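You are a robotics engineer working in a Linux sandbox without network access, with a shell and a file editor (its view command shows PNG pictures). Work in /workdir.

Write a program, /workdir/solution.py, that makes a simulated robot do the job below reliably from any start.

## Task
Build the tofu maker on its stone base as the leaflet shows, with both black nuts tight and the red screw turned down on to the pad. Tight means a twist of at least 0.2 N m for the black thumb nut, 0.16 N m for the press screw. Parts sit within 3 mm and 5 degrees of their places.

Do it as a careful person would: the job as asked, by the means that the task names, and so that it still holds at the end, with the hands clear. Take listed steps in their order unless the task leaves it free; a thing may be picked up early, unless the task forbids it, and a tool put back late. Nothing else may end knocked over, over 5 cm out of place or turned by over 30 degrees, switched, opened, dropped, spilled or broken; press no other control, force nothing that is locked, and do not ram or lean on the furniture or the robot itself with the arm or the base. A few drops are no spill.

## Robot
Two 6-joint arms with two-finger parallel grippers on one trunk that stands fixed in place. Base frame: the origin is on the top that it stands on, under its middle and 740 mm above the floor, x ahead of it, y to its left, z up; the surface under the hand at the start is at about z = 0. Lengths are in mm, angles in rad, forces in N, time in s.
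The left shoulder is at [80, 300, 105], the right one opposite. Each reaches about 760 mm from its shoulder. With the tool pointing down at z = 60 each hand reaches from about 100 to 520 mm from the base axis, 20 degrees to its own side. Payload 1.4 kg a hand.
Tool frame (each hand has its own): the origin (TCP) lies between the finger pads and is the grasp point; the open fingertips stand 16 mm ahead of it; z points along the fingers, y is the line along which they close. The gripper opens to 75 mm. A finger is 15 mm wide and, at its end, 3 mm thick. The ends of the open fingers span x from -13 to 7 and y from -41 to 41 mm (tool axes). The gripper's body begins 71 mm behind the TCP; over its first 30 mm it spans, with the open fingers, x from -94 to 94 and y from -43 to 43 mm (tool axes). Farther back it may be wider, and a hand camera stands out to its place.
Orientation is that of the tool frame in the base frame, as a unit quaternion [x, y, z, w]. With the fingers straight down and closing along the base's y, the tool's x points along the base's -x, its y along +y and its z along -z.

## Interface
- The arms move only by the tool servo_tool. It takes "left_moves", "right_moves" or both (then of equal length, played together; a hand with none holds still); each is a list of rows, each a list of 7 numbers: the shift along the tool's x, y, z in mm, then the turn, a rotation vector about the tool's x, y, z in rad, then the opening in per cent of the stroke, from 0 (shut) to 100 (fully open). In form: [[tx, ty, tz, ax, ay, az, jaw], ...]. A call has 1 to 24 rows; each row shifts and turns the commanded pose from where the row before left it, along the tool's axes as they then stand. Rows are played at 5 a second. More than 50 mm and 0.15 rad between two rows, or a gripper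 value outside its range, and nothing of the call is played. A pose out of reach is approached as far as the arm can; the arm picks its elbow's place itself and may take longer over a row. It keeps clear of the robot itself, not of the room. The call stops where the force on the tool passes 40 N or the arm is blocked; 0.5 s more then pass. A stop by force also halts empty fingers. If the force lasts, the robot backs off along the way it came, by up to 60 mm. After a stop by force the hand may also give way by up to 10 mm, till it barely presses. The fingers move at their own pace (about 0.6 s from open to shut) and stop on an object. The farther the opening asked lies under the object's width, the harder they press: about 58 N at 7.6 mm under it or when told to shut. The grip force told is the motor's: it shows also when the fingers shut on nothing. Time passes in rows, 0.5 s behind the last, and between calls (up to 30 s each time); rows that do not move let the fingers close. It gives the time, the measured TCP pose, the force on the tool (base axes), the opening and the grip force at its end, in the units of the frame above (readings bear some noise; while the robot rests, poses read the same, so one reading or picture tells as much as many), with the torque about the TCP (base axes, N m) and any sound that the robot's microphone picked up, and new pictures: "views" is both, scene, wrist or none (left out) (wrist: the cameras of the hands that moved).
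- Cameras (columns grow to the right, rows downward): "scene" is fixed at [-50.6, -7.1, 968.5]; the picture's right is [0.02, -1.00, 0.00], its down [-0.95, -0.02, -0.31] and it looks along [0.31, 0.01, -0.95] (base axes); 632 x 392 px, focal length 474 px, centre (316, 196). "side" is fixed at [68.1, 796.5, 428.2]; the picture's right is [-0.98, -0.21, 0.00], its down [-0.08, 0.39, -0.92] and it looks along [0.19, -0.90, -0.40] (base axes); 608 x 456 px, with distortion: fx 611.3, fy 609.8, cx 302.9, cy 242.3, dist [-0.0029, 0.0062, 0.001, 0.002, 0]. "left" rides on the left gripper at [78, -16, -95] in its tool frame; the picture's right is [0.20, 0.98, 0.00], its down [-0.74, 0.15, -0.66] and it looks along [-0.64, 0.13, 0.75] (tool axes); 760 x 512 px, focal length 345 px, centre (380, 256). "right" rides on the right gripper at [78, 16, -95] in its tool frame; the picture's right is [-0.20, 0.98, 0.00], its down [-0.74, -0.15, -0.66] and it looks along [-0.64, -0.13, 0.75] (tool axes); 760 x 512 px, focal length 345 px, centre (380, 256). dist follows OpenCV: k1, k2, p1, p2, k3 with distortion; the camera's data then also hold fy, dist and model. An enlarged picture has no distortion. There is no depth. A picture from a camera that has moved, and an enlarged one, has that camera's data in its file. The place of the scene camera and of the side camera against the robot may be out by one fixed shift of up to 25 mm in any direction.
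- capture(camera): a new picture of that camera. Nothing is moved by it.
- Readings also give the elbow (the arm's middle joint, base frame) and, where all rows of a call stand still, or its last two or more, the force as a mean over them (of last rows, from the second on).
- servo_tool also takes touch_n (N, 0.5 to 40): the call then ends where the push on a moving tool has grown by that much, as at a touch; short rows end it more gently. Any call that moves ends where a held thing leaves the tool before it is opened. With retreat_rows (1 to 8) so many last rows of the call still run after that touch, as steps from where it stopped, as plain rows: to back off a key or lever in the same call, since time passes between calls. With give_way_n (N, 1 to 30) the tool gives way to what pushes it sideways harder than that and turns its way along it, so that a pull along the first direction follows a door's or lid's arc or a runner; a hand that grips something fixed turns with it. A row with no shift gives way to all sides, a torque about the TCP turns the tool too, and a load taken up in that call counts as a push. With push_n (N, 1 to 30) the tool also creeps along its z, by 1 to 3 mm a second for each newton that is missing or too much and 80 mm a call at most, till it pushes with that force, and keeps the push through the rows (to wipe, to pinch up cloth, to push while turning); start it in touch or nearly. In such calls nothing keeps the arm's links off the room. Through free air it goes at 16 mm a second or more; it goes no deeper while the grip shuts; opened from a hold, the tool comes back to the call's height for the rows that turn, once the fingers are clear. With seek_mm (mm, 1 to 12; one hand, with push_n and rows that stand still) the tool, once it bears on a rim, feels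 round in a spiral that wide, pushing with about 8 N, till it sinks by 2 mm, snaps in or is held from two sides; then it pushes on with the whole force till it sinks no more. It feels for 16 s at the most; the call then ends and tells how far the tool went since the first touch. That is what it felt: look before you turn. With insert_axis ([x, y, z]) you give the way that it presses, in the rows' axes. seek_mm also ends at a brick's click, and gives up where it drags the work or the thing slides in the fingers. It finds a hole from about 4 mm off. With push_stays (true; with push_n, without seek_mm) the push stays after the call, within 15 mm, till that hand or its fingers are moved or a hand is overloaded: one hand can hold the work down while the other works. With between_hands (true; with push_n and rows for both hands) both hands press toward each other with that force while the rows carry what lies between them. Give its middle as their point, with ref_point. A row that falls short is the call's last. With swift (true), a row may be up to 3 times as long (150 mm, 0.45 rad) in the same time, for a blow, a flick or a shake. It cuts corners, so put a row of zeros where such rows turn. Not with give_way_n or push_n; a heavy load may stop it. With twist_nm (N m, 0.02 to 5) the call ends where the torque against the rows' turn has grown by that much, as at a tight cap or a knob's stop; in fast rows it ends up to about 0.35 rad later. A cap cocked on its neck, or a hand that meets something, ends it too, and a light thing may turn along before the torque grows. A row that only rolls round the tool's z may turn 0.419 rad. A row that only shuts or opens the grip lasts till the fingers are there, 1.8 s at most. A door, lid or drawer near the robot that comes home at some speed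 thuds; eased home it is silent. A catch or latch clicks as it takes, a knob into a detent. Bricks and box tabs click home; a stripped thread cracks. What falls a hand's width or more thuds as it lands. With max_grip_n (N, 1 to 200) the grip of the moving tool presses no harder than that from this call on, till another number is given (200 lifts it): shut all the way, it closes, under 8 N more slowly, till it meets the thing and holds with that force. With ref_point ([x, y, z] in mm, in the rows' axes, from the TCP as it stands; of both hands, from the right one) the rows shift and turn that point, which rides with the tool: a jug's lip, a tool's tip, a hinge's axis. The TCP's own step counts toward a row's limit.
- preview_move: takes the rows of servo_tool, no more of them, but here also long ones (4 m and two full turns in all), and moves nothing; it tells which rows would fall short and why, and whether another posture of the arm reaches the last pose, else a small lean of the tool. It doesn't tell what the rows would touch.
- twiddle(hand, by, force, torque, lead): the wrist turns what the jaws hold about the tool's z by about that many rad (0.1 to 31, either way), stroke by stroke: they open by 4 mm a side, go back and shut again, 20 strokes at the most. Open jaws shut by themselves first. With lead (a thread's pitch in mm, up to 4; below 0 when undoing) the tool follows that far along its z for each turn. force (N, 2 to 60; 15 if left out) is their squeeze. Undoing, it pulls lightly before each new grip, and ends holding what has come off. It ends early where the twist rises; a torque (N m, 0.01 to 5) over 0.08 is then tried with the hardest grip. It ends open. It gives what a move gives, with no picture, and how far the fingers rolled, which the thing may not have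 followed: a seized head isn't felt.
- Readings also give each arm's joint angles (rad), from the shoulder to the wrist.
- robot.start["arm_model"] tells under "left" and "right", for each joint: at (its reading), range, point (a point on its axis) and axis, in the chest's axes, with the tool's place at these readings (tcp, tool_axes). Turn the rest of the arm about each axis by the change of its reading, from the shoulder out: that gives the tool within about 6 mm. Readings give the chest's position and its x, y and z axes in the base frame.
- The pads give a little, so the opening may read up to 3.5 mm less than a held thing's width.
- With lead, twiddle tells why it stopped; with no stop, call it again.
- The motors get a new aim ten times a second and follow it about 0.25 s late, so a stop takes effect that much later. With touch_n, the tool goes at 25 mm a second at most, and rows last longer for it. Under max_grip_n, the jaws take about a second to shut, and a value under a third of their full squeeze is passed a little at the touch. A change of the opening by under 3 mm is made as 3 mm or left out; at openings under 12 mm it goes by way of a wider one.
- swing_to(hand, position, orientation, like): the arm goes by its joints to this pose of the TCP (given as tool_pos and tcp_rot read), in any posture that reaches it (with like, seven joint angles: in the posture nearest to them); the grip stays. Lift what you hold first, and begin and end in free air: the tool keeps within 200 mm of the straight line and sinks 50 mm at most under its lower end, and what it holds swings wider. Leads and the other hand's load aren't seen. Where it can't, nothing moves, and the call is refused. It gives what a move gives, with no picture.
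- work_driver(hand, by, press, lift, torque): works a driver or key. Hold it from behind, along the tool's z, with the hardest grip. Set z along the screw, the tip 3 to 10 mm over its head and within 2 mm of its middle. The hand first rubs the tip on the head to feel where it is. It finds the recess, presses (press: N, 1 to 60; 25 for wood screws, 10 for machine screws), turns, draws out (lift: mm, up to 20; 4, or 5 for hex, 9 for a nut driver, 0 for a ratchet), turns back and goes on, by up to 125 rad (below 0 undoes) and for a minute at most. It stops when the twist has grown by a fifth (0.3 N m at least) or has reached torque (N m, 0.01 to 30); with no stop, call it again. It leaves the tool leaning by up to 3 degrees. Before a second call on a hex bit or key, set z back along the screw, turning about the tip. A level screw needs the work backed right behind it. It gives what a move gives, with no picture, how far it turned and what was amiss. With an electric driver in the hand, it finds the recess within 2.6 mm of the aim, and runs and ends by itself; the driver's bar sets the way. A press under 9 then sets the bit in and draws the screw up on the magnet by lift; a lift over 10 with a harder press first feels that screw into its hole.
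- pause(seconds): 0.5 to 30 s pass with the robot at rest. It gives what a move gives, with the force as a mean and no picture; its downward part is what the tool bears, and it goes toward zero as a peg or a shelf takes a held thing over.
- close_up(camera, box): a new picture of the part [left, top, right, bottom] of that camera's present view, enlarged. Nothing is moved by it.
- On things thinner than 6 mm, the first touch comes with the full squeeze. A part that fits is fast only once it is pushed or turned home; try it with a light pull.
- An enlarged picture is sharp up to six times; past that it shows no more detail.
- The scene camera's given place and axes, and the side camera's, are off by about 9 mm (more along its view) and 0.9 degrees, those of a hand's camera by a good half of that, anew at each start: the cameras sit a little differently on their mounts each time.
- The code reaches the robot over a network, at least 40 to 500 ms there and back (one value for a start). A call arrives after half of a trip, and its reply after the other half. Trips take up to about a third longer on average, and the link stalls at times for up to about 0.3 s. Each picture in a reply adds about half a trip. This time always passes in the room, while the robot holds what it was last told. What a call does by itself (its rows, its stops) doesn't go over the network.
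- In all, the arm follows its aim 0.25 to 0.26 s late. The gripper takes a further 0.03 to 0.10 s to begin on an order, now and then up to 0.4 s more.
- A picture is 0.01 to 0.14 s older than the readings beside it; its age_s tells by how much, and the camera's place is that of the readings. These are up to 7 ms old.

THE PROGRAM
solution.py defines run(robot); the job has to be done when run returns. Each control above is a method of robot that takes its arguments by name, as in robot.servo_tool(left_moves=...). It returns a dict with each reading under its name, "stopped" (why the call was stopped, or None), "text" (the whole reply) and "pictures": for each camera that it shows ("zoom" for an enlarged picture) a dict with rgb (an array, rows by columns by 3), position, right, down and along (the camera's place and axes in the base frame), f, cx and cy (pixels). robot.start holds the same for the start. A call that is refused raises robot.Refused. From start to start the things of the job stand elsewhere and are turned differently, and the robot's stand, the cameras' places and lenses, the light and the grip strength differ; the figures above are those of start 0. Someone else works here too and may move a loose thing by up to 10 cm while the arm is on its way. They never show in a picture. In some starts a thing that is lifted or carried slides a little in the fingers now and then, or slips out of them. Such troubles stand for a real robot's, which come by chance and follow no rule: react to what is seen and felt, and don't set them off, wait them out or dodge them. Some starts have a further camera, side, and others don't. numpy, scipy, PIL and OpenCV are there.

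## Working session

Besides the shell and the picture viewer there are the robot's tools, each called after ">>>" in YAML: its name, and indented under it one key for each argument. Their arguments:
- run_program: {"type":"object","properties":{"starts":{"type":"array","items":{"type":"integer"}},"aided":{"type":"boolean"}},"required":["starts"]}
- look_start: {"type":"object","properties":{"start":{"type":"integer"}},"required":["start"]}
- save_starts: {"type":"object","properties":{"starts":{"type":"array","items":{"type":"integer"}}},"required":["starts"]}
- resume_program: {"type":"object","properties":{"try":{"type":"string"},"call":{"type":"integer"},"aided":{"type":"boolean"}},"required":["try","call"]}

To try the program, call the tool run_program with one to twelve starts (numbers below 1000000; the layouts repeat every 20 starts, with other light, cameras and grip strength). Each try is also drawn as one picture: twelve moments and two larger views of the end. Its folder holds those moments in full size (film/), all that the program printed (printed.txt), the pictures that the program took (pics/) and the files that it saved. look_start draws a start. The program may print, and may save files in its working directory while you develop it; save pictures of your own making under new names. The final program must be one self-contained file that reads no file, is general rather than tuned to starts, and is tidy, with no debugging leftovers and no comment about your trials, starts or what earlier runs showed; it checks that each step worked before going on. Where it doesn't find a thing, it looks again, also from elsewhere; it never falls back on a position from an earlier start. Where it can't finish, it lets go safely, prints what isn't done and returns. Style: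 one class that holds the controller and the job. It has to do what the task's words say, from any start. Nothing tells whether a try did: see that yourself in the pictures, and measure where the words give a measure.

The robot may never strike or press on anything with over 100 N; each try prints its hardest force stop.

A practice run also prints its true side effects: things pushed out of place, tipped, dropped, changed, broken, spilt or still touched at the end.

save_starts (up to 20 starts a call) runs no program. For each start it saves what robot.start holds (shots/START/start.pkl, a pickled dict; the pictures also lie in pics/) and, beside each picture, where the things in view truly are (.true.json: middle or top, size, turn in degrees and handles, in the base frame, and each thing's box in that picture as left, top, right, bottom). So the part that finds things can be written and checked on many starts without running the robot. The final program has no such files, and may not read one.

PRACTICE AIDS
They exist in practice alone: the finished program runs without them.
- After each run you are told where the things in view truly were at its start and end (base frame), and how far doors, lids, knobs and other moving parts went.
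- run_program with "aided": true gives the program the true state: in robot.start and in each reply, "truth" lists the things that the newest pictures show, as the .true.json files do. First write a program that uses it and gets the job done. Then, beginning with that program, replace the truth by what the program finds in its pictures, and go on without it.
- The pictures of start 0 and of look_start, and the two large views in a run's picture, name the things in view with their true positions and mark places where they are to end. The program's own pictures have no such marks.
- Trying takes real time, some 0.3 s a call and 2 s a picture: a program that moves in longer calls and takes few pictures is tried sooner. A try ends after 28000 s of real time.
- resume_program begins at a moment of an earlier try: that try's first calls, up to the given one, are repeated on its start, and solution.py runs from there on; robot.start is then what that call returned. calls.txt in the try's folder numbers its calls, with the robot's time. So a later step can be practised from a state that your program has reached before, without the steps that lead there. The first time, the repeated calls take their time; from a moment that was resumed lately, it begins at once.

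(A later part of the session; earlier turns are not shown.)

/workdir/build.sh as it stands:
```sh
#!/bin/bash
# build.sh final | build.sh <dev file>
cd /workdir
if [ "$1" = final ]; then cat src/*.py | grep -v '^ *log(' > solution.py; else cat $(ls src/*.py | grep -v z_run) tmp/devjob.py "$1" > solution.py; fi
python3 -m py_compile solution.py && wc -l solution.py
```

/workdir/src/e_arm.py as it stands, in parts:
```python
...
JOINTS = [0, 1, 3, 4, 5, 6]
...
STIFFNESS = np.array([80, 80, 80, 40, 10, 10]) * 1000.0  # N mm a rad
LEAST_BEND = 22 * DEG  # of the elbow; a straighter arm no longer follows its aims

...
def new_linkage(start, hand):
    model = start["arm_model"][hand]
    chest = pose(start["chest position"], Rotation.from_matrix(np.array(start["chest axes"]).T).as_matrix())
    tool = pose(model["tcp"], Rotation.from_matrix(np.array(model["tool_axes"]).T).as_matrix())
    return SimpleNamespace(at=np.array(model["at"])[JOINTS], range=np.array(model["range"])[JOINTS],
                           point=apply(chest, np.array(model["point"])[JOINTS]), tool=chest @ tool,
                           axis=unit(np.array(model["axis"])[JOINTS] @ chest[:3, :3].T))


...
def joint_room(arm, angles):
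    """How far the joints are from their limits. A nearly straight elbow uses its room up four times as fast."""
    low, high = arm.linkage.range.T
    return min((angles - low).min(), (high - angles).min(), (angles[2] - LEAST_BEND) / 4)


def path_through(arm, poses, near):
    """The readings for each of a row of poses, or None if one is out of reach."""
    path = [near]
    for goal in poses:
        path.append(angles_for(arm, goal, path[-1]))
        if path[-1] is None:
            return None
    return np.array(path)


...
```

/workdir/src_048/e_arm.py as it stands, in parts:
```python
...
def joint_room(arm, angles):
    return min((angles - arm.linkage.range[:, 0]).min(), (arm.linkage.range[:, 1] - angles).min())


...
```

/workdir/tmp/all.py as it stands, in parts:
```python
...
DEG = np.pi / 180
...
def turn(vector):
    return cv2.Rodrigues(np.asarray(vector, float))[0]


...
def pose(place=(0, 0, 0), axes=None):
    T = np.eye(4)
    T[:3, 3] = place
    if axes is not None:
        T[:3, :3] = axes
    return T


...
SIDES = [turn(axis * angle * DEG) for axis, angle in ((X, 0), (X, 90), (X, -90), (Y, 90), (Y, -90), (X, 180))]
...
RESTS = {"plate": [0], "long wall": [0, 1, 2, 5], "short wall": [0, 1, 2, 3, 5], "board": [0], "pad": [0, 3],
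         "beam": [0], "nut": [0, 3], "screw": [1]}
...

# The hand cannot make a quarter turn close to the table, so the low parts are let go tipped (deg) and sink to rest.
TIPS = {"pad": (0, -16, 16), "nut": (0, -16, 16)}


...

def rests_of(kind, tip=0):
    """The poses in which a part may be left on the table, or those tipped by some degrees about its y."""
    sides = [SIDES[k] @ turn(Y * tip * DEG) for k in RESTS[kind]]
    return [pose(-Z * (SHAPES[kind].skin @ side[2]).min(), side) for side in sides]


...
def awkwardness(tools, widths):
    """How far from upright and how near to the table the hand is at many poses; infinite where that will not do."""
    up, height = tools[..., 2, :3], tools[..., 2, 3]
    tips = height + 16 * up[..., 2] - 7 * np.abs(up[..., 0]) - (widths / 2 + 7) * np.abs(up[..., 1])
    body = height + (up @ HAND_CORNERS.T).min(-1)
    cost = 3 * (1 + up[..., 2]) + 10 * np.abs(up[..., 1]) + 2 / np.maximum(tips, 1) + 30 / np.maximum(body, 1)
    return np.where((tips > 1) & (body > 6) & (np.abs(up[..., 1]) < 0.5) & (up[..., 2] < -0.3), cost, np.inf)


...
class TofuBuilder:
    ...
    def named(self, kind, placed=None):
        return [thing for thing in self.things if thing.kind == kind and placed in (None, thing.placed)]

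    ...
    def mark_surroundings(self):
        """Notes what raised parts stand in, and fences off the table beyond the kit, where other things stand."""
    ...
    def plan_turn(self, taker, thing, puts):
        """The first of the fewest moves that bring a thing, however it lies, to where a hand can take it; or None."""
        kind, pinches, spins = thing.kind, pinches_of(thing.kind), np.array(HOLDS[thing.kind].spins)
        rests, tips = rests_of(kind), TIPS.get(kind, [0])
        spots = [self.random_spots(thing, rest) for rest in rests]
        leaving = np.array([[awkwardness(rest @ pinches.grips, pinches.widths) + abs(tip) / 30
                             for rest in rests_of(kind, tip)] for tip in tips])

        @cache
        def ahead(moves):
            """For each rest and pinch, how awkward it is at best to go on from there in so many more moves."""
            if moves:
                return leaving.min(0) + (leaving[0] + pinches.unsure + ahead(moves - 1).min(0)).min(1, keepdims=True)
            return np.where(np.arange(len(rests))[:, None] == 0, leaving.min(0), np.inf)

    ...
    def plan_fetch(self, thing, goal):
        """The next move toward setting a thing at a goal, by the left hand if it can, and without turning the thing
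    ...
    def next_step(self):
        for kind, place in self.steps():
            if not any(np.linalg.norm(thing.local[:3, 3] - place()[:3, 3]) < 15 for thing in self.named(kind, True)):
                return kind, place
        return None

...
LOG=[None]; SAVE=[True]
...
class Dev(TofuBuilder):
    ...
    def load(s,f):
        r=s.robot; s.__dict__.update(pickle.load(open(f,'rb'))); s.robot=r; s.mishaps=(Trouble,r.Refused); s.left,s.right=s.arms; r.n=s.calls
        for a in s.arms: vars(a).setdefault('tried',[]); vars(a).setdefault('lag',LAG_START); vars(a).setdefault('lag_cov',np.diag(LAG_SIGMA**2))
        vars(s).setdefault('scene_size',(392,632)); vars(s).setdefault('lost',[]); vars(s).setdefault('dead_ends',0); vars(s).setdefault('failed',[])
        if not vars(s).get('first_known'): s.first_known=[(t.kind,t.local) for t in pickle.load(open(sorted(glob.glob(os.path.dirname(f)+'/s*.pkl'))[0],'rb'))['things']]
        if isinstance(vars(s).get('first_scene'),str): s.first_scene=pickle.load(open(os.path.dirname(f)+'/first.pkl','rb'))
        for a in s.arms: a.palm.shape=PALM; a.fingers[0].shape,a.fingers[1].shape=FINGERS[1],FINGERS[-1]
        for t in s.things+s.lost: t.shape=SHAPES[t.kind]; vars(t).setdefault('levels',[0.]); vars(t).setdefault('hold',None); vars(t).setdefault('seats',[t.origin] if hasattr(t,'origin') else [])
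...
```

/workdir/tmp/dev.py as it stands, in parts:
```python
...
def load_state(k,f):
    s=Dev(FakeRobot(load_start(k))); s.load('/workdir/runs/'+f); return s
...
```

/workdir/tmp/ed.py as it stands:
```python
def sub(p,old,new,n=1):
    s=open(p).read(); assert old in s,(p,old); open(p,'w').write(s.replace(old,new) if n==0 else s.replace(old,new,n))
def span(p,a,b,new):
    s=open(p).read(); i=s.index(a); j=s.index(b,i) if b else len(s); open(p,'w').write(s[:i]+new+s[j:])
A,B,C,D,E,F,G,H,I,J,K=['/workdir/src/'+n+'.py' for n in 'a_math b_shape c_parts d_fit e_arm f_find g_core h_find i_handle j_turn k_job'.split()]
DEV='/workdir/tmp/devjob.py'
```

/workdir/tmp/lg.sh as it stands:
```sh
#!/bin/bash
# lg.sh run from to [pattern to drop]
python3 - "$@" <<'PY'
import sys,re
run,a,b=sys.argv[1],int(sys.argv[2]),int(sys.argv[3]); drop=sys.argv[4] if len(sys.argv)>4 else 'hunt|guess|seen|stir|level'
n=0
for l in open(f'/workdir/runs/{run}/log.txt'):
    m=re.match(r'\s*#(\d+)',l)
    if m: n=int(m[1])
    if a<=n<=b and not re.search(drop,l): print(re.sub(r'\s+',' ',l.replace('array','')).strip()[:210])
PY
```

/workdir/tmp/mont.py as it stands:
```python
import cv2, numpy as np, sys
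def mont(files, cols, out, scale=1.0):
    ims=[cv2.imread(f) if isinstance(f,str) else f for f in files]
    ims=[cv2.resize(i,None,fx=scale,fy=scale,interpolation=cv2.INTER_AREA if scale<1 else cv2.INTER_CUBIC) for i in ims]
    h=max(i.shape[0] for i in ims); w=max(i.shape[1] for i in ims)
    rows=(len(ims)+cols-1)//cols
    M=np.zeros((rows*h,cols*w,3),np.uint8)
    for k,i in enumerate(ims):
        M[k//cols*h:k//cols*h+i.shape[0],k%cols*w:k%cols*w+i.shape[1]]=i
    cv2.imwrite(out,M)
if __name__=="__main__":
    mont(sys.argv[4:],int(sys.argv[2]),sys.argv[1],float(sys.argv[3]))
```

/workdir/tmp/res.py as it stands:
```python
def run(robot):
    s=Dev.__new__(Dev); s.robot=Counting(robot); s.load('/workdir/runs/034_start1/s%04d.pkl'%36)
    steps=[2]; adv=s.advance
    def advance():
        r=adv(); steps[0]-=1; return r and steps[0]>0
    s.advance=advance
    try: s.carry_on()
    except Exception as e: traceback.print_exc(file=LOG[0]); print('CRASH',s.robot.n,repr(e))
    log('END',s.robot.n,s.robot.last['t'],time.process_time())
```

```bash
cd /workdir/tmp && python3 - <<'E'
from ed import *
sub(E,"LEAST_BEND = 22 * DEG","LEAST_BEND = 28 * DEG")
sub(E,"""    return SimpleNamespace(at=np.array(model["at"])[JOINTS], range=np.array(model["range"])[JOINTS],
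""","""    ranges = np.array(model["range"])[JOINTS]
    ranges[2, 0] = max(ranges[2, 0], LEAST_BEND)
    return SimpleNamespace(at=np.array(model["at"])[JOINTS], range=ranges,
""")
span(E,'    """How far the joints are from their limits. A nearly',"\n\ndef path_through","""    return min((angles - arm.linkage.range[:, 0]).min(), (arm.linkage.range[:, 1] - angles).min())
""")
E
cd /workdir; diff src_048/e_arm.py src/e_arm.py; cat tmp/t5.py; cat src/f_find.py | grep -n "SIDES" ; grep -n "def backed" -A8 src/*.py; grep -n "def flipped" -A10 src/*.py; tmp/lg.sh 049_start316 312 320
```

```text
7a8
> LEAST_BEND = 28 * DEG  # of the elbow; a straighter arm no longer follows its aims
28c29,31
<     return SimpleNamespace(at=np.array(model["at"])[JOINTS], range=np.array(model["range"])[JOINTS],
---
>     ranges = np.array(model["range"])[JOINTS]
>     ranges[2, 0] = max(ranges[2, 0], LEAST_BEND)
>     return SimpleNamespace(at=np.array(model["at"])[JOINTS], range=ranges,
from dev import *
SAVE[0]=False; LOG[0]=open('/dev/null','w')
rng=np.random.default_rng(int(sys.argv[1]))
STATES={'plate':'138/s0011','long wall':'138/s0033','short wall':'138/s0163','board':'138/s0264','pad':'138/s0291','beam':'120/','nut':'120/','screw':'120/'}
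def state(kind):
    run=rng.choice([120,121,123,124,125,132,133,135])
    for f in sorted(glob.glob(f'/workdir/runs/032_start{run}/s*.pkl')):
        s=load_state(0,f[14:]); st=s.next_step()
        if st and st[0]==kind: s.mark_surroundings(); return s,st[1]
for spec in sys.argv[2:]:
    kind,side,n=spec.split(':'); kind=kind.replace('_',' ')
    for _ in range(int(n)):
        s,place=state(kind); thing=s.named(kind,False)[0]; R=SIDES[int(side)]
        rest=pose(-Z*(thing.shape.skin@R[2]).min(),R)
        while True:
            T=flat_pose(rng.uniform(150,430),rng.uniform(-300,350),0,rng.uniform(0,6.3))@rest
            if s.free_spots(thing,[T]): break
        thing.local=T; t0=time.time(); out=[]
        try:
            for _ in range(5):
                m=s.plan_fetch(thing,place())
                if m.spot is None: out.append(f'final {m.arm.hand[0]} {m.hold.cost:.0f}'); break
                a=thing.local@m.hold.take@m.hold.grip; b=m.spot@m.tip@m.hold.grip
                lean=lambda t:int(np.degrees(np.arctan2(-t[2,0],-t[2,2])))
                out.append(f'{m.arm.hand[0]} w{m.hold.width:.0f} {lean(a)}>{lean(b)} tip{apply(a,Z*16)[2]:.0f}/{apply(b,Z*16)[2]:.0f} @{m.spot[0,3]:.0f},{m.spot[1,3]:.0f} c{m.cost:.0f}'); thing.local=m.spot
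        except Trouble as e: out.append('FAIL')
        print(kind,side,T[:2,3].round().astype(int),int(yaw_of(T@inverse(rest))/DEG),' | '.join(out),'%.0fs'%(time.time()-t0),flush=True)
148:SIDES = [turn(axis * angle * DEG) for axis, angle in ((X, 0), (X, 90), (X, -90), (Y, 90), (Y, -90), (X, 180))]
216:    turns = turns.as_matrix() @ draws.choice(SIDES, 6000)
241:    return place @ pose(2 * shape.ball[0], SIDES[-1])
src/a_math.py:75:def backed(tool, by, slant):
src/a_math.py-76-    """A tool's pose drawn back: along its fingers for as far as slant, and straight up from there."""
src/a_math.py-77-    return shifted(tool @ pose(-Z * min(by, slant)), Z * max(by - slant, 0))
src/a_math.py-78-
src/a_math.py-79-
src/a_math.py-80-def yaw_of(T):
src/a_math.py-81-    return np.arctan2(T[1, 0], T[0, 0])
src/a_math.py-82-
src/a_math.py-83-
src/f_find.py:240:def flipped(shape, place):
src/f_find.py-241-    return place @ pose(2 * shape.ball[0], SIDES[-1])
src/f_find.py-242-
src/f_find.py-243-
src/f_find.py-244-def same_lie(shape, a, b):
src/f_find.py-245-    """Tells whether a shape lies much the same at two poses; a small one is round."""
src/f_find.py-246-    middle, size = shape.ball
src/f_find.py-247-    return (np.linalg.norm(apply(a, middle) - apply(b, middle)) < min(0.5 * size, 12) and a[:3, 2] @ b[:3, 2] > 0.93
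src/f_find.py-248-            and (size < 50 or abs(a[:3, 0] @ b[:3, 0]) > 0.98))
#312 left at [316. 141.2 186.7] miss [-0.8 -1.5 0.6 0.1 0.1 0.2] F [ 2.4 -2.2 3.2]
INSPECT pad 0.71 29 [ 0.2 0. -0.4 0.2 -0.1 -0.1] [0.71]
SET pad [-0.4 0.8 -0.1 0.1 -0. 0.1]
INSTALL beam call 312 t 752.4 cpu 101
MOVE beam left 30 0.0 [30. 0. 20.] None
PICK left beam [435.3 145.6 -0.1]
#313 left at [436.7 117.1 188.4] miss [-0.6 -1.2 -1.4 -0.1 0.4 -0.4] F [-2.1 0. -0.2]
#314 left at [435.5 116.6 68.3] miss [ 0.9 -0.6 3. -0.2 0.1 -0.3] F [-1.7 0.6 0.7]
#315 left at [437.8 115.7 44.6] miss [-1.5 0.3 -0. -0.1 0.3 -0. ] F [-0.9 0.4 1.5]
#316 left at [436.5 115.3 21.4] miss [-0.1 0.3 -1.5 0.1 0.2 0.1] F [ 0. -0.3 1.3]
#318 held beam 0.91 vis 91 op 29.4 grip 58.4 [ 0. -0.1 -0.4 -0.1 0. 0.1] (2 -1 2 tilt1)
#318 left at [434.1 115.4 48.5] miss [ 1.3 -1. 5.2 -0.2 -0.9 0.1] F [-0.4 0. -2.5]
#319 TEXT ['stopped in row 6 (left hand): the held thing left the tool; the commanded pose is now the measured one']
TROUBLE 319 the beam slipped out of the left hand
#320 left at [289.7 370.9 228. ] miss [ 0.3 -0.9 -2.9 -0.3 0.4 0.1] F [2.7 0.2 2.7]
FOLLOW beam [464.7 135.6 16.7] [-1. 0.1 -0. ]
```

```bash
cd /workdir/runs/049_start316 && ls pics/*.png | tail -22 | tr '\n' ' ' && python3 ../../tmp/mont.py /tmp/m.png 2 1.0 $(ls pics/*_left.png pics/*_right.png | sort -t/ -k2 -n | tail -14 | head -4)
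```

```text
pics/361_left.png pics/362_left.png pics/364_left.png pics/368_zoom.png pics/369_zoom.png pics/370_zoom.png pics/371_zoom.png pics/372_left.png pics/375_left.png pics/379_left.png pics/382_left.png pics/385_left.png pics/388_left.png pics/391_left.png pics/394_left.png pics/398_left.png pics/401_left.png pics/404_left.png pics/407_left.png pics/410_left.png pics/414_left.png pics/417_left.png 
```

View /tmp/m.png

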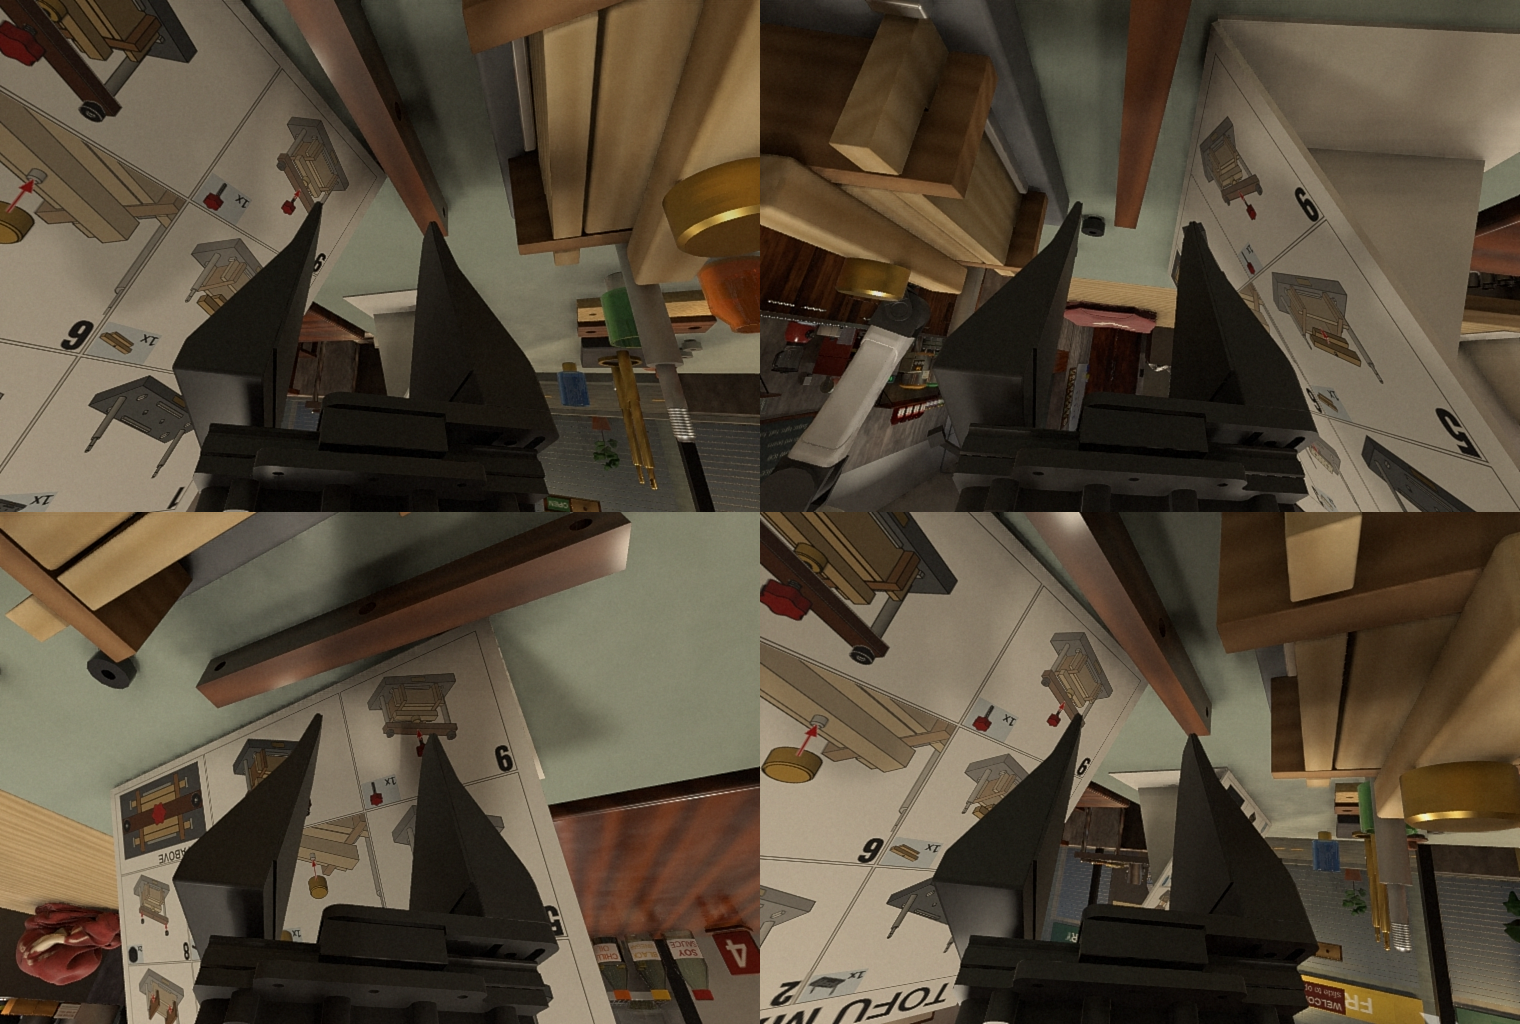

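```bash
cd /workdir/tmp && python3 - <<'E'
from ed import *
sub(G,"""# The hand cannot make a quarter turn close to the table, so the low parts are let go tipped (deg) and sink to rest.
TIPS = {"pad": (0, -16, 16), "nut": (0, -16, 16)}
""","""# The hand cannot make a quarter turn close to the table, so the low parts are let go tipped (deg) and sink to rest.
TIPS = {"pad": 16 * Y, "nut": 16 * Y, "beam": 42 * X, "plate": 42 * X, "board": 42 * X}
""")
span(G,"def rests_of(","    return [pose(-Z",'''def rests_of(kind, tip=0):
    """The poses in which a part may be left on the table, or those tipped one way (1) or the other (-1)."""
    sides = [SIDES[k] @ turn(tip * TIPS.get(kind, X) * DEG) for k in RESTS[kind]]
''')
sub(G,"(np.abs(up[..., 1]) < 0.5)","(np.abs(up[..., 1]) < 0.8)")
sub(I,"rests, tips = rests_of(kind), TIPS.get(kind, [0])","rests, tips = rests_of(kind), (0, -1, 1) if kind in TIPS else (0,)")
sub(I,"+ abs(tip) / 30\n","+ abs(tip) / 2\n")
E
cat > t28.py <<'E'
from dev import *
SAVE[0]=False; LOG[0]=open('/dev/null','w')
f=sorted(glob.glob('/workdir/runs/049_start316/s*.pkl')); print([x[-9:] for x in f])
s=load_state(16,'049_start316/s0337.pkl'); s.mark_surroundings(); kind,place=s.next_step(); thing=s.named(kind,False)[0]; print(kind,thing.local.round(2))
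for _ in range(3):
    t0=time.time(); m=s.plan_fetch(thing,place())
    if m.spot is None: print('final',m.arm.hand,m.hold.cost); break
    a=thing.local@m.hold.take@m.hold.grip; b=m.spot@m.tip@m.hold.grip
    print(m.arm.hand,m.hold.width,m.cost,'\n',a.round(2).tolist(),'\n',b.round(2).tolist(),time.time()-t0); thing.local=m.spot
E
(OMP_NUM_THREADS=1 timeout 560 python3 t28.py > /tmp/a.txt 2>&1 & sleep 3; OMP_NUM_THREADS=1 timeout 550 python3 t5.py 1 beam:1:3 beam:2:3 plate:1:3 board:1:3 > /tmp/b.txt 2>&1; wait); cat /tmp/a.txt /tmp/b.txt
```

```text
['s0011.pkl', 's0054.pkl', 's0114.pkl', 's0157.pkl', 's0218.pkl', 's0272.pkl', 's0293.pkl', 's0312.pkl', 's0319.pkl', 's0332.pkl', 's0337.pkl', 's0343.pkl', 's0349.pkl', 's0355.pkl', 's0361.pkl']
beam [[ -0.1  -0.   -1.  466.1]
 [ -1.    0.    0.1 135.4]
 [  0.    1.   -0.   15.1]
 [  0.    0.    0.    1. ]]
left 20 22.070856125476254 
 [[-0.05, -1.0, 0.01, 457.12], [-0.99, 0.05, 0.1, 154.56], [-0.1, -0.0, -0.99, 27.9], [0.0, 0.0, 0.0, 1.0]] 
 [[-0.23, 0.64, 0.74, 236.42], [0.97, 0.2, 0.12, -20.24], [-0.07, 0.74, -0.67, 26.12], [0.0, 0.0, 0.0, 1.0]] 3.5877902507781982
final left 4.631298085865977
beam 1 [188 -38] 73 r w20 9>9 tip12/15 @233,-43 c21 | final l 3 5s
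beam 1 [182 105] -79 l w20 2>2 tip12/15 @199,-106 c20 | final l 3 8s
beam 1 [ 229 -160] -129 r w20 1>1 tip12/15 @215,-22 c21 | final l 3 10s
beam 2 [ 261 -296] 94 r w20 2>2 tip12/15 @233,-43 c21 | final l 3 7s
beam 2 [ 170 -132] -84 r w20 5>5 tip12/15 @251,-167 c21 | final l 3 4s
beam 2 [252  -9] 132 r w20 6>5 tip12/15 @225,-36 c20 | final l 3 5s
plate 1 [ 207 -116] 113 l w12 18>18 tip39/30 @283,-82 c20 | final l 10 5s
plate 1 [ 210 -214] -177 r w12 2>2 tip38/30 @190,-19 c19 | final l 7 3s
plate 1 [192 327] 144 l w12 -9>-9 tip47/36 @278,-65 c23 | final l 10 8s
board 1 [ 355 -178] 141 r w32 6>5 tip18/24 @198,-93 c20 | final l 4 4s
board 1 [237 -43] -20 r w32 9>9 tip23/27 @197,-28 c19 | final l 3 5s
board 1 [ 403 -289] 109 r w32 10>10 tip23/27 @224,-80 c19 | final l 4 4s
```

```bash
cd /workdir && cat res.sh && ./res.sh 049_start316 337 && tail -12 solution.py
```

```text
#!/bin/bash
# res.sh <run> <call> : dev build that resumes from a dump
cd /workdir
cat > tmp/res.py <<EOT
def run(robot):
    s=Dev.__new__(Dev); s.robot=Counting(robot); s.load('/workdir/runs/$1/s%04d.pkl'%$2)
    steps=[${3:-99}]; adv=s.advance
    def advance():
        r=adv(); steps[0]-=1; return r and steps[0]>0
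    s.advance=advance
    try: s.carry_on()
    except Exception as e: traceback.print_exc(file=LOG[0]); print('CRASH',s.robot.n,repr(e))
    log('END',s.robot.n,s.robot.last['t'],time.process_time())
EOT
./build.sh tmp/res.py
2639 solution.py
    def carry_on(s):
        s.survey=lambda:None; s.calibrate=lambda a:None
        s.build()
def run(robot):
    s=Dev.__new__(Dev); s.robot=Counting(robot); s.load('/workdir/runs/049_start316/s%04d.pkl'%337)
    steps=[99]; adv=s.advance
    def advance():
        r=adv(); steps[0]-=1; return r and steps[0]>0
    s.advance=advance
    try: s.carry_on()
    except Exception as e: traceback.print_exc(file=LOG[0]); print('CRASH',s.robot.n,repr(e))
    log('END',s.robot.n,s.robot.last['t'],time.process_time())
```

>>> resume_program:
  try: "049_start316"
  call: 337
  aided: true

```text
start 316: the program ran to its end; ended at 2604 s after 664 calls; force stops 0; side effects: none; picture: runs/050_start316/film.png
truly, at the start (base frame, mm): tofu maker base middle [330.0, 128.0, 88.0], turned -92.0 degrees; drain plate middle [254.0, -85.0, 6.0], turned -79.0 degrees; long mould wall middle [250.0, -268.0, 40.0], turned -6.0 degrees; short mould wall middle [259.0, -181.0, 40.0], turned -6.0 degrees; long mould wall middle [246.0, -312.0, 40.0], turned -6.0 degrees; short mould wall middle [255.0, -225.0, 40.0], turned -6.0 degrees; pressing board middle [173.0, 159.0, 20.0], turned -94.0 degrees; pressure pad middle [160.0, -11.0, 8.0], turned -64.0 degrees; cross beam middle [434.0, 147.0, 10.0], turned -89.0 degrees; black thumb nut middle [411.0, -47.0, 8.0], turned -78.0 degrees; black thumb nut middle [368.0, -145.0, 8.0], turned -110.0 degrees; press screw middle [172.0, 280.0, 41.0], turned -82.0 degrees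; drying rack middle [253.0, -247.0, 10.0], turned -6.0 degrees; green leaf glass middle [305.0, 460.0, 38.0], turned -90.0 degrees; screw stand middle [172.0, 280.0, 16.0], turned -82.0 degrees; amber tea flask middle [210.0, 460.0, 33.0], turned -90.0 degrees
truly, at the end (base frame, mm): tofu maker base middle [330.0, 128.0, 88.0], turned -92.0 degrees; drain plate middle [330.0, 128.0, 38.0], turned 88.0 degrees; long mould wall middle [293.0, 130.0, 62.0], turned 88.0 degrees; short mould wall middle [332.0, 189.0, 62.0], turned 178.0 degrees; long mould wall middle [367.0, 127.0, 62.0], turned 88.0 degrees; short mould wall middle [328.0, 68.0, 62.0], turned 178.0 degrees; pressing board middle [330.0, 129.0, 100.0], turned -92.0 degrees; pressure pad middle [330.0, 130.0, 120.0], turned -79.0 degrees; cross beam middle [330.0, 128.0, 152.0], turned 88.0 degrees; black thumb nut middle [333.0, 236.0, 170.0], turned 49.0 degrees; black thumb nut middle [327.0, 20.0, 170.0], turned -70.0 degrees; press screw middle [177.0, 271.0, 41.0], turned -82.0 degrees; screw stand middle [176.0, 270.0, 16.0], turned -67.0 degrees; drying rack middle [253.0, -247.0, 10.0], turned -6.0 degrees; amber tea flask middle [210.0, 460.0, 33.0], turned -90.0 degrees; green leaf glass middle [305.0, 460.0, 38.0], turned -90.0 degrees
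the right arm was stopped: out of reach; trying again
the screw does not take on its thread; trying again
the right arm was stopped: out of reach; trying again
the screw does not take on its thread; trying again
the screw does not take on its thread; trying again
the right arm was stopped: out of reach; trying again
the right arm was stopped: out of reach; trying again
Not done (the screw does not take on its thread): screw.
```

```bash
cd /workdir && cp solution_048.py solution.py; grep -n "INSTALL\|TROUBLE\|MOVE\|SET\|^pull\|TEXT" runs/050_start316/log.txt | cut -c1-260
```

```text
12:INSTALL beam call 343 t 853.4 cpu 4
14:MOVE beam left 20 35.0 [ 18.6 -12.9  10. ] (array([233.5,  -1.6,   0. ]), array([0., 0., 1.]))
51:MOVE beam left 30 0.0 [30.  0. 20.] None
88:SET beam [ 0.4 -0.1 -0.3 -0.1 -0.   0.1]
90:INSTALL nut call 388 t 961.5 cpu 19
91:MOVE nut left 25.5 0.0 [-5.  0. 22.] None
123:pull 0.7638154138458617 [-1.1 -1.1 -0.8]
190:  #460 TEXT ['stopped in row 4 (left hand): the torque grew by the amount asked; the commanded pose is now the measured one']
211:SET nut [ 0.3 -0.1 -0.1]
212:INSTALL nut call 478 t 1290.2 cpu 28
213:MOVE nut left 25.5 0.0 [-5.  0. 22.] None
259:pull 0.8531481240075323 [ 1.6 -1.2 -0.1]
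323:  #556 TEXT ['stopped in row 4 (left hand): the torque grew by the amount asked; the commanded pose is now the measured one']
349:SET nut [-0.   0.2 -0. ]
350:INSTALL screw call 580 t 1637.9 cpu 40
351:MOVE screw right 39 0.0 [-3.  0. 66.] None
376:  #595 TEXT ['right hand out of reach, approached as far as the arm can: row 9 (row 9: the arm is stretched; short by 10.0 mm and 0.017 rad)']
377:TROUBLE 595 the right arm was stopped: out of reach
405:INSTALL screw call 611 t 1711.8 cpu 48
406:MOVE screw right 39 0.0 [-3.  0. 66.] None
446:pull 19.85299816671082 [-2.2 -6.3 -5.3]
472:pull 23.87358264600894 [-1.4 -4.6 -3.5]
498:pull 16.9793359974567 [-0.8 -2.5 -2.2]
499:TROUBLE 665 the screw does not take on its thread
544:INSTALL screw call 695 t 1897.8 cpu 62
545:MOVE screw right 39 0.0 [-6.9 -4.  66. ] None
554:  #702 TEXT ['right hand out of reach, approached as far as the arm can: row 2 (row 2: the arm would meet the other arm; short by 5.0 mm and 0.017 rad)']
555:TROUBLE 702 the right arm was stopped: out of reach
556:INSTALL screw call 702 t 1919.5 cpu 65
557:MOVE screw right 39 0.0 [-6.9 -4.  66. ] None
602:pull 26.478718276515536 [-0.8 -1.  -1.5]
628:pull 18.767286603780576 [-1.1 -4.2 -2.7]
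666:pull 20.13422965086184 [-1.   0.4  0.7]
667:TROUBLE 768 the screw does not take on its thread
723:INSTALL screw call 805 t 2149.7 cpu 84
724:MOVE screw right 39 0.0 [-6.9 -4.  66. ] None
772:pull 15.320565317762345 [ 0.   1.2 -0.9]
799:pull 17.14256725131665 [-0.1  1.3 -0.6]
832:pull 25.101317805400612 [-2.1 -8.2 -6.3]
833:TROUBLE 875 the screw does not take on its thread
866:INSTALL screw call 896 t 2355.4 cpu 103
867:MOVE screw right 39 0.0 [-3.  0. 66.] None
870:  #898 TEXT ['right hand out of reach, approached as far as the arm can: row 24 (row 24: the arm would meet the other arm; short by 4.0 mm and 0.0 rad)']
871:TROUBLE 898 the right arm was stopped: out of reach
872:INSTALL screw call 898 t 2369.1 cpu 107
873:MOVE screw right 39 0.0 [-3.  0. 66.] None
875:  #899 TEXT ['right hand out of reach, approached as far as the arm can: row 1 (row 1: the arm would meet the other arm; short by 4.0 mm and 0.017 rad)']
876:TROUBLE 899 the right arm was stopped: out of reach
877:INSTALL screw call 899 t 2373.7 cpu 110
878:MOVE screw right 39 0.0 [-6.9 -4.  66. ] None
928:pull 21.315775107325123 [-1.3 -2.4 -1.7]
960:pull 18.664562347424265 [-0.1  1.2  0.8]
1004:pull 18.148896985897437 [1.2 4.1 1.9]
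```

View /workdir/runs/050_start316/film.png

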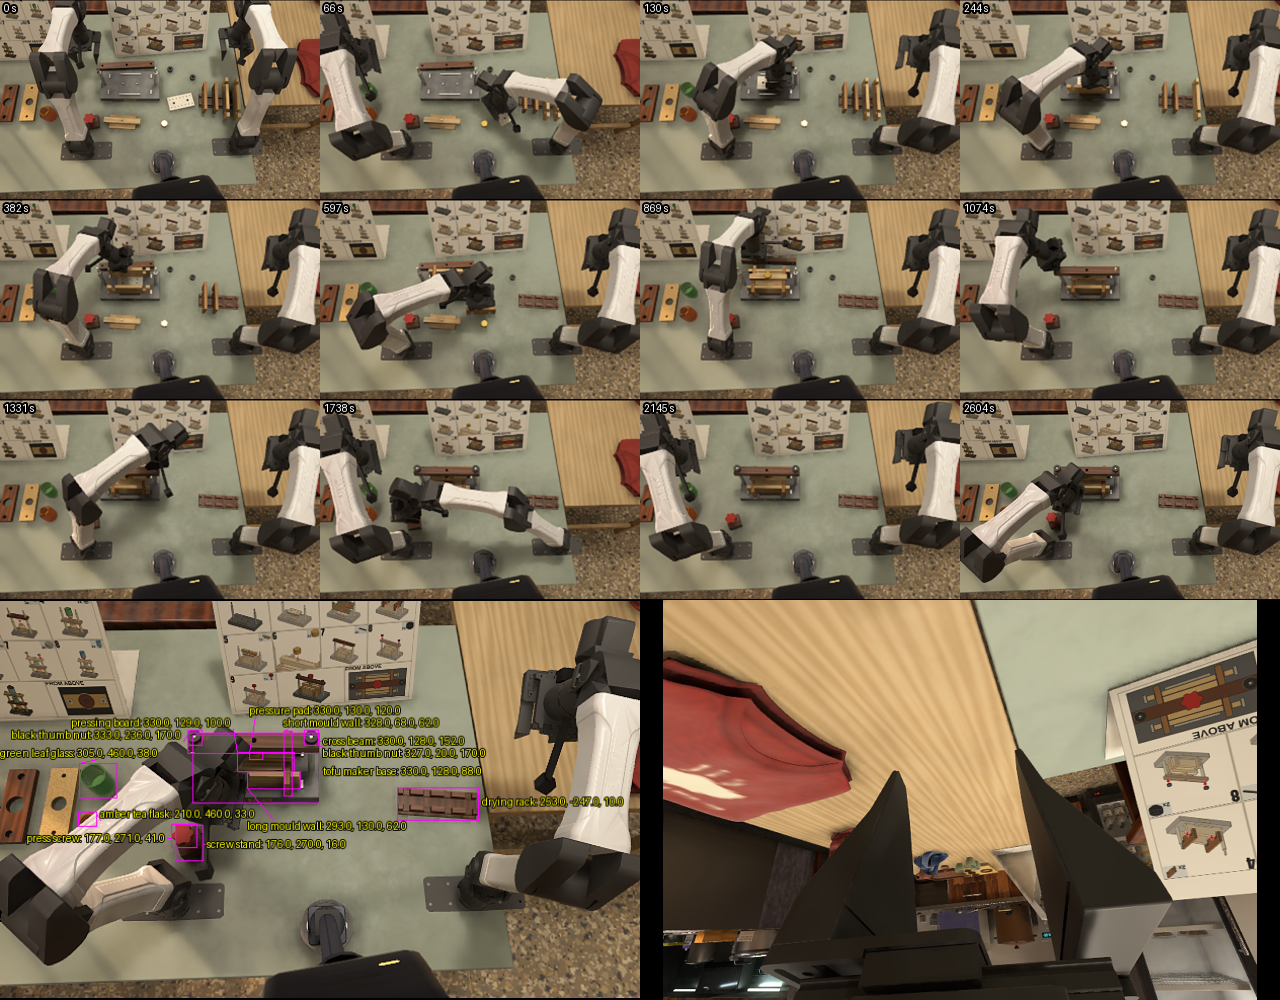

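```bash
cd /workdir/tmp && OMP_NUM_THREADS=1 python3 - <<'E'
import pickle
def rec(run):
    f=open(f'/workdir/runs/{run}/rec.pkl','rb'); out=[]
    while True:
        try: out.append(pickle.load(f))
        except EOFError: return out
for run in ('049_start316','050_start316'):
    last=None
    for i,(m,kw,r) in enumerate(rec(run)):
        if isinstance(r,dict):
            for t in r.get('truth') or []:
                if t['name']=='cross beam':
                    key=(t.get('tilt',0)//20,)
                    if key!=last: print(run,i,{k:v for k,v in t.items() if k not in('box',)}); last=key
E
cd /workdir; tmp/lg.sh 050_start316 586 665 'hunt|guess|seen|stir|level|held' | head -80
```

```text
049_start316 0 {'name': 'cross beam', 'centre': [434.0, 147.0, 10.0], 'size': [246.0, 30.0, 20.0], 'yaw': -89.0, 'tilt': 0, 'foot_top_z': [0.0, 20.0]}
049_start316 319 {'name': 'cross beam', 'centre': [455.0, 137.0, 15.0], 'size': [246.0, 30.0, 20.0], 'yaw': -93.0, 'tilt': 90, 'foot_top_z': [0.0, 30.0]}
050_start316 0 {'name': 'cross beam', 'centre': [455.0, 137.0, 15.0], 'size': [246.0, 30.0, 20.0], 'yaw': -93.0, 'tilt': 90, 'foot_top_z': [0.0, 30.0]}
050_start316 13 {'name': 'cross beam', 'centre': [454.0, 141.0, 244.0], 'size': [246.0, 30.0, 20.0], 'yaw': -95.0, 'tilt': 72, 'foot_top_z': [214.0, 274.0]}
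050_start316 14 {'name': 'cross beam', 'centre': [239.0, 2.0, 236.0], 'size': [246.0, 30.0, 20.0], 'yaw': 109.0, 'tilt': 136, 'foot_top_z': [195.0, 276.0]}
050_start316 23 {'name': 'cross beam', 'centre': [237.0, 2.0, 17.0], 'size': [246.0, 30.0, 20.0], 'yaw': 108.0, 'tilt': 145, 'foot_top_z': [0.0, 34.0]}
050_start316 33 {'name': 'cross beam', 'centre': [229.0, -1.0, 10.0], 'size': [246.0, 30.0, 20.0], 'yaw': 108.0, 'tilt': 180, 'foot_top_z': [0.0, 20.0]}
050_start316 34 {'name': 'cross beam', 'centre': [228.0, 1.0, 42.0], 'size': [246.0, 30.0, 20.0], 'yaw': 108.0, 'tilt': 179, 'foot_top_z': [30.0, 53.0]}
050_start316 42 {'name': 'cross beam', 'centre': [330.0, 127.0, 169.0], 'size': [246.0, 30.0, 20.0], 'yaw': 88.0, 'tilt': 180, 'foot_top_z': [159.0, 179.0]}
050_start316 43 {'name': 'cross beam', 'centre': [330.0, 129.0, 164.0], 'size': [246.0, 30.0, 20.0], 'yaw': 89.0, 'tilt': 179, 'foot_top_z': [153.0, 174.0]}
050_start316 48 {'name': 'cross beam', 'centre': [330.0, 128.0, 152.0], 'size': [246.0, 30.0, 20.0], 'yaw': 89.0, 'tilt': 180, 'foot_top_z': [142.0, 162.0]}
#586 right at [171.6 276.2 95.3] miss [ 2.7 0.9 1.7 0.5 -0.3 -0.3] F [1.7 7.1 1.1]
#587 right at [173.7 276.4 96.4] miss [ 0.8 0.9 0.7 -0. 0. -0.2] F [1.3 3.8 0.4]
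#588 right at [173.3 275.2 68.8] miss [ 2.3 1.8 3.4 0.4 -0.1 -0.2] F [0.7 2.1 0.9]
#589 right at [172.8 275.8 70.9] miss [ 1.8 1.3 1.1 0.3 -0.1 -0.2] F [-1.3 -4.1 -1.4]
#590 right at [173.2 279.9 79.5] miss [ 0.9 -2.5 -7. -0.9 0.1 -0.2] F [-0.3 -1.1 0.6]
#591 right at [173.2 275.4 66.6] miss [ 1.4 1.6 5.3 0.3 -0.1 -0.1] F [-1.6 -5.1 -1.2]
#592 right at [174.4 276.5 70.7] miss [-0.1 0.4 1.1 0.2 0.1 0. ] F [-0.4 -0.2 0.1]
#594 right at [175.8 273.8 107.3] miss [ 0.3 1.4 -1.4 0.2 0. -0. ] F [-1.4 -6. -2.5]
#595 TEXT ['right hand out of reach, approached as far as the arm can: row 9 (row 9: the arm is stretched; short by 10.0 mm and 0.017 rad)']
TROUBLE 595 the right arm was stopped: out of reach
#596 right at [174.8 274.9 264.6] miss [-0.3 -0.2 16.2 2.2 -1.2 0.8] F [3.1 9.8 5. ]
#597 right at [169.9 270. 100.6] miss [ 4.3 4.5 17.5 2.2 -1.3 0.4] F [2.4 7.7 0.5]
#598 right at [170.5 270.6 98.6] miss [ 3.8 4.3 11.3 1.4 -0.7 0.1] F [-0.6 1. -0.5]
#599 right at [172.8 270.6 98.7] miss [ 2.1 3.8 10.4 1.3 -0.5 0.2] F [1.5 5.9 0.5]
#600 right at [173. 270.8 99.8] miss [ 1.6 3.6 9.5 1.2 -0.4 0.1] F [0.1 5.2 0.5]
#601 right at [172.8 273.3 89.7] miss [ 1.8 1. 5.4 0.6 -0. -0.3] F [2. 4.1 1.3]
#602 right at [173.3 272.3 79.9] miss [ 1.3 2.1 5.2 0.7 -0.1 0.3] F [2. 6.5 1.2]
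#603 right at [173. 271.9 70.6] miss [ 1.6 2.5 4.7 0.2 -0.1 0.2] F [0.8 4. 0.4]
sunk [-1.9 -2.3 -0.3 -0.1 0.2 -0.1] [0.6 5. 0.5]
#607 right at [171.2 271.3 100.7] miss [ 0.9 0.1 -0. -0.3 -0.2 -0.1] F [ 0. -1.9 0.3]
#608 right at [171.6 274. 222.7] miss [-0.3 -2.8 2.3 0.1 -0.5 -0. ] F [1.5 6.3 3.9]
#610 right at [ 286. -369.6 225.5] miss [ 4. -0.5 -0.5 1.1 -0.2 0.1] F [ 1.5 -0.4 0.4]
#611 left at [169.2 196.7 109.8] miss [ 2. -0.6 -3.3 0.3 0.8 -1. ] F [2.9 0.4 1.8]
INSPECT screw 0.71 60 [ 1. -1. 0.6 -0.1 0.8 -1. ] [0.71]
INSTALL screw call 611 t 1711.8 cpu 48
MOVE screw right 39 0.0 [-3. 0. 66.] None
PICK right screw [173.7 276. 6. ]
#612 left at [289.2 369.8 226.4] miss [ 0.6 0.4 -1.4 -0.5 0.4 -0.6] F [-0.8 0. -3.1]
#614 right at [173.5 270.4 225.9] miss [ 1.2 2.6 -0.5 -0.3 -0.2 0. ] F [-0.2 -2. -0.4]
#615 right at [175.3 271.3 115.2] miss [ 2.3 1.4 7. 0.9 -0.7 0. ] F [2.3 8.1 2.8]
#616 right at [172.1 273.6 92.1] miss [ 1.6 0.6 5. 0.4 -0.3 -0. ] F [0.5 1.2 0.5]
#617 right at [173.5 273.1 97.4] miss [ 0.5 -0. 0.1 0.1 0. 0.1] F [-1.5 -3.1 -0.8]
#618 right at [172.4 273.1 70.3] miss [ 1. -0.2 1.5 -0. -0.1 -0. ] F [1.6 5. 0.5]
#620 right at [170.3 273.1 106. ] miss [-0.3 0.3 -0.6 -0. 0. -0.1] F [-1.8 -6.5 -2.5]
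#621 right at [172.3 274. 255. ] miss [-0.9 -1.2 10.6 1.3 -0.8 0.3] F [ 0.7 3.5 -0.1]
#622 right at [330. 123. 262.7] miss [1. 0.9 2.8 0. 0. 0.1] F [3.7 5.2 2.2]
#623 right at [329.1 121.1 241.3] miss [ 1.2 2.4 0.6 0.1 0.3 -0.1] F [-3.8 -4. -4. ]
#624 right at [331. 124.2 226.2] miss [-0.6 -1. 4.6 0.5 -0.2 -0.1] F [1.7 3. 1.4]
#625 right at [332.1 123.4 226.6] miss [-1.1 -0.6 3.7 0.6 -0.5 -0. ] F [2.7 4.2 1.8]
#626 right at [331.9 122.8 226.6] miss [-0.7 0.1 3.9 0.5 -0.4 -0. ] F [3.9 2.6 2.1]
#627 right at [332.4 123.8 222.5] miss [-1.2 -0.8 -0.5 -0. -0. 0.1] F [1.9 3.7 1.4]
#628 right at [331.4 124.3 219.1] miss [-0.2 -1.3 -1.1 -0.1 0.1 -0.1] F [2.4 2.3 1.3]
#629 right at [331.5 124.4 215.4] miss [-0.3 -1.4 -0.8 -0. -0.1 0. ] F [3.1 4.4 2.2]
#630 right at [331.5 124.2 207.1] miss [-0.4 -1.2 3.8 -0. -0.1 -0. ] F [3.7 5. 2.1]
#631 right at [331.8 124.2 198.6] miss [-0.6 -1.2 4. 0.2 -0.1 -0.2] F [3.2 5.7 2.1]
sunk [ 0.1 0.9 6.2 -0.2 0.1 0.2] [4. 4.3 1.6]
swing -70 False [ 0.3 0.7 -5.9 -1.1 0.1 0.2] [ -2.6 -10.3 -4.8] [0.06, 0.03, 0.1] 38.6 1765.5
pull 19.85299816671082 [-2.2 -6.3 -5.3]
#636 right at [328.8 123.3 261.2] miss [ 0.6 0.2 4.3 1. -1.1 -0.2] F [2.3 3.5 0.5]
#637 right at [334.1 124.3 264.9] miss [-3.1 -1.1 0.5 -0.2 0.4 0.2] F [0.1 2.3 1.2]
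#638 right at [331.8 120.8 249.8] miss [-0.6 2.2 -9.7 -0.9 0.9 0.1] F [1.2 0.6 1.6]
#639 right at [329.9 124.4 226.4] miss [ 1. -1. 3.5 0.3 -0.2 -0.1] F [4.1 3.4 2.6]
#640 right at [329.3 123.3 229.4] miss [ 1.5 0.3 1.2 0.3 -0.1 -0.1] F [ 0.6 2.9 -0.6]
#641 right at [333.9 124.4 230.8] miss [-2.5 -1.1 -0.2 -0.4 0.3 0.2] F [-2.7 -1.6 -2.6]
#642 right at [333.4 123.8 226.8] miss [-2.3 -0.4 -0.4 -0.1 0.2 0.1] F [2.9 3.2 2.2]
#643 right at [331.7 124.3 218.9] miss [-0.6 -0.9 3.4 0.2 -0.1 -0.1] F [ 1.7 0.3 -0.3]
#644 right at [331.6 124.6 210.2] miss [-0.5 -1.2 4.3 0.3 -0.2 -0.1] F [3.3 4.9 3.1]
#645 right at [331.1 124.6 203.5] miss [ 0. -1.2 2.2 0.2 -0.4 0.2] F [3.6 3.2 2. ]
#646 right at [331.5 124.7 195.4] miss [-0.4 -1.3 3.6 0.4 -0.3 -0. ] F [3.6 5.8 3.3]
sunk [-0.2 -0.1 2. -0.6 0.4 0.1] [2.6 5.2 2.2]
swing -70 False [ 1.4 -0.6 -1.7 -0.4 -0.3 -0.1] [-3.7 -9.4 -3.3] [0.04, 0.03, 0.1] 38.6 1797.3
pull 23.87358264600894 [-1.4 -4.6 -3.5]
#651 right at [329.9 124.4 257.9] miss [-0.4 -0.5 7.5 1.1 -1.2 -0. ] F [4.2 8.9 5.3]
#652 right at [334. 124.9 265.9] miss [-3. -1.4 -0.4 -0.2 0.4 0.4] F [-5.1 -6. -6.7]
#653 right at [329.8 120.6 233.8] miss [ 1.1 2.8 6.4 0.8 -0.8 -0.2] F [-1.1 -2.1 -0.5]
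#654 right at [331.7 124.7 223.8] miss [-0.5 -1. 6.4 0.8 -0.4 -0. ] F [3.1 4.3 2.6]
#655 right at [331.2 125.1 225.7] miss [-0.6 -1.3 4.9 0.4 -0.3 0. ] F [3.4 3.8 1.6]
#656 right at [331.9 122.8 230.1] miss [-0.4 0.6 -0.1 0. 0.1 -0. ] F [ 0. 1.8 -1.2]
#657 right at [331.8 123.2 225.8] miss [-0.7 0.4 -0.1 0.2 -0.1 -0. ] F [-1.5 -2.2 -1.4]
#658 right at [332.5 123.9 217.9] miss [-1.5 -0.4 3.5 0.3 -0.3 0.1] F [3.4 5.4 2.7]
#659 right at [332.5 123.8 211.4] miss [-1.5 -0.2 2.1 0.2 -0.1 0.1] F [ 0. -0.3 -2.1]
#660 right at [332.1 123.9 204.7] miss [-1.1 -0.3 2.2 0.2 -0.1 -0. ] F [4. 4.3 1.9]
#661 right at [331.7 124.2 197.9] miss [-0.6 -0.7 2.3 0.2 -0.1 -0.1] F [4.7 5.3 3.3]
sunk [ 0.1 0.1 4.8 -0.2 0.2 0.1] [3.1 3.6 1.5]
swing -70 False [ 0.3 0.5 -4.5 -0.6 0.1 0. ] [-2.2 -8.8 -4.1] [0.06, 0.04, 0.07] 38.6 1828.4
pull 16.9793359974567 [-0.8 -2.5 -2.2]
TROUBLE 665 the screw does not take on its thread
```

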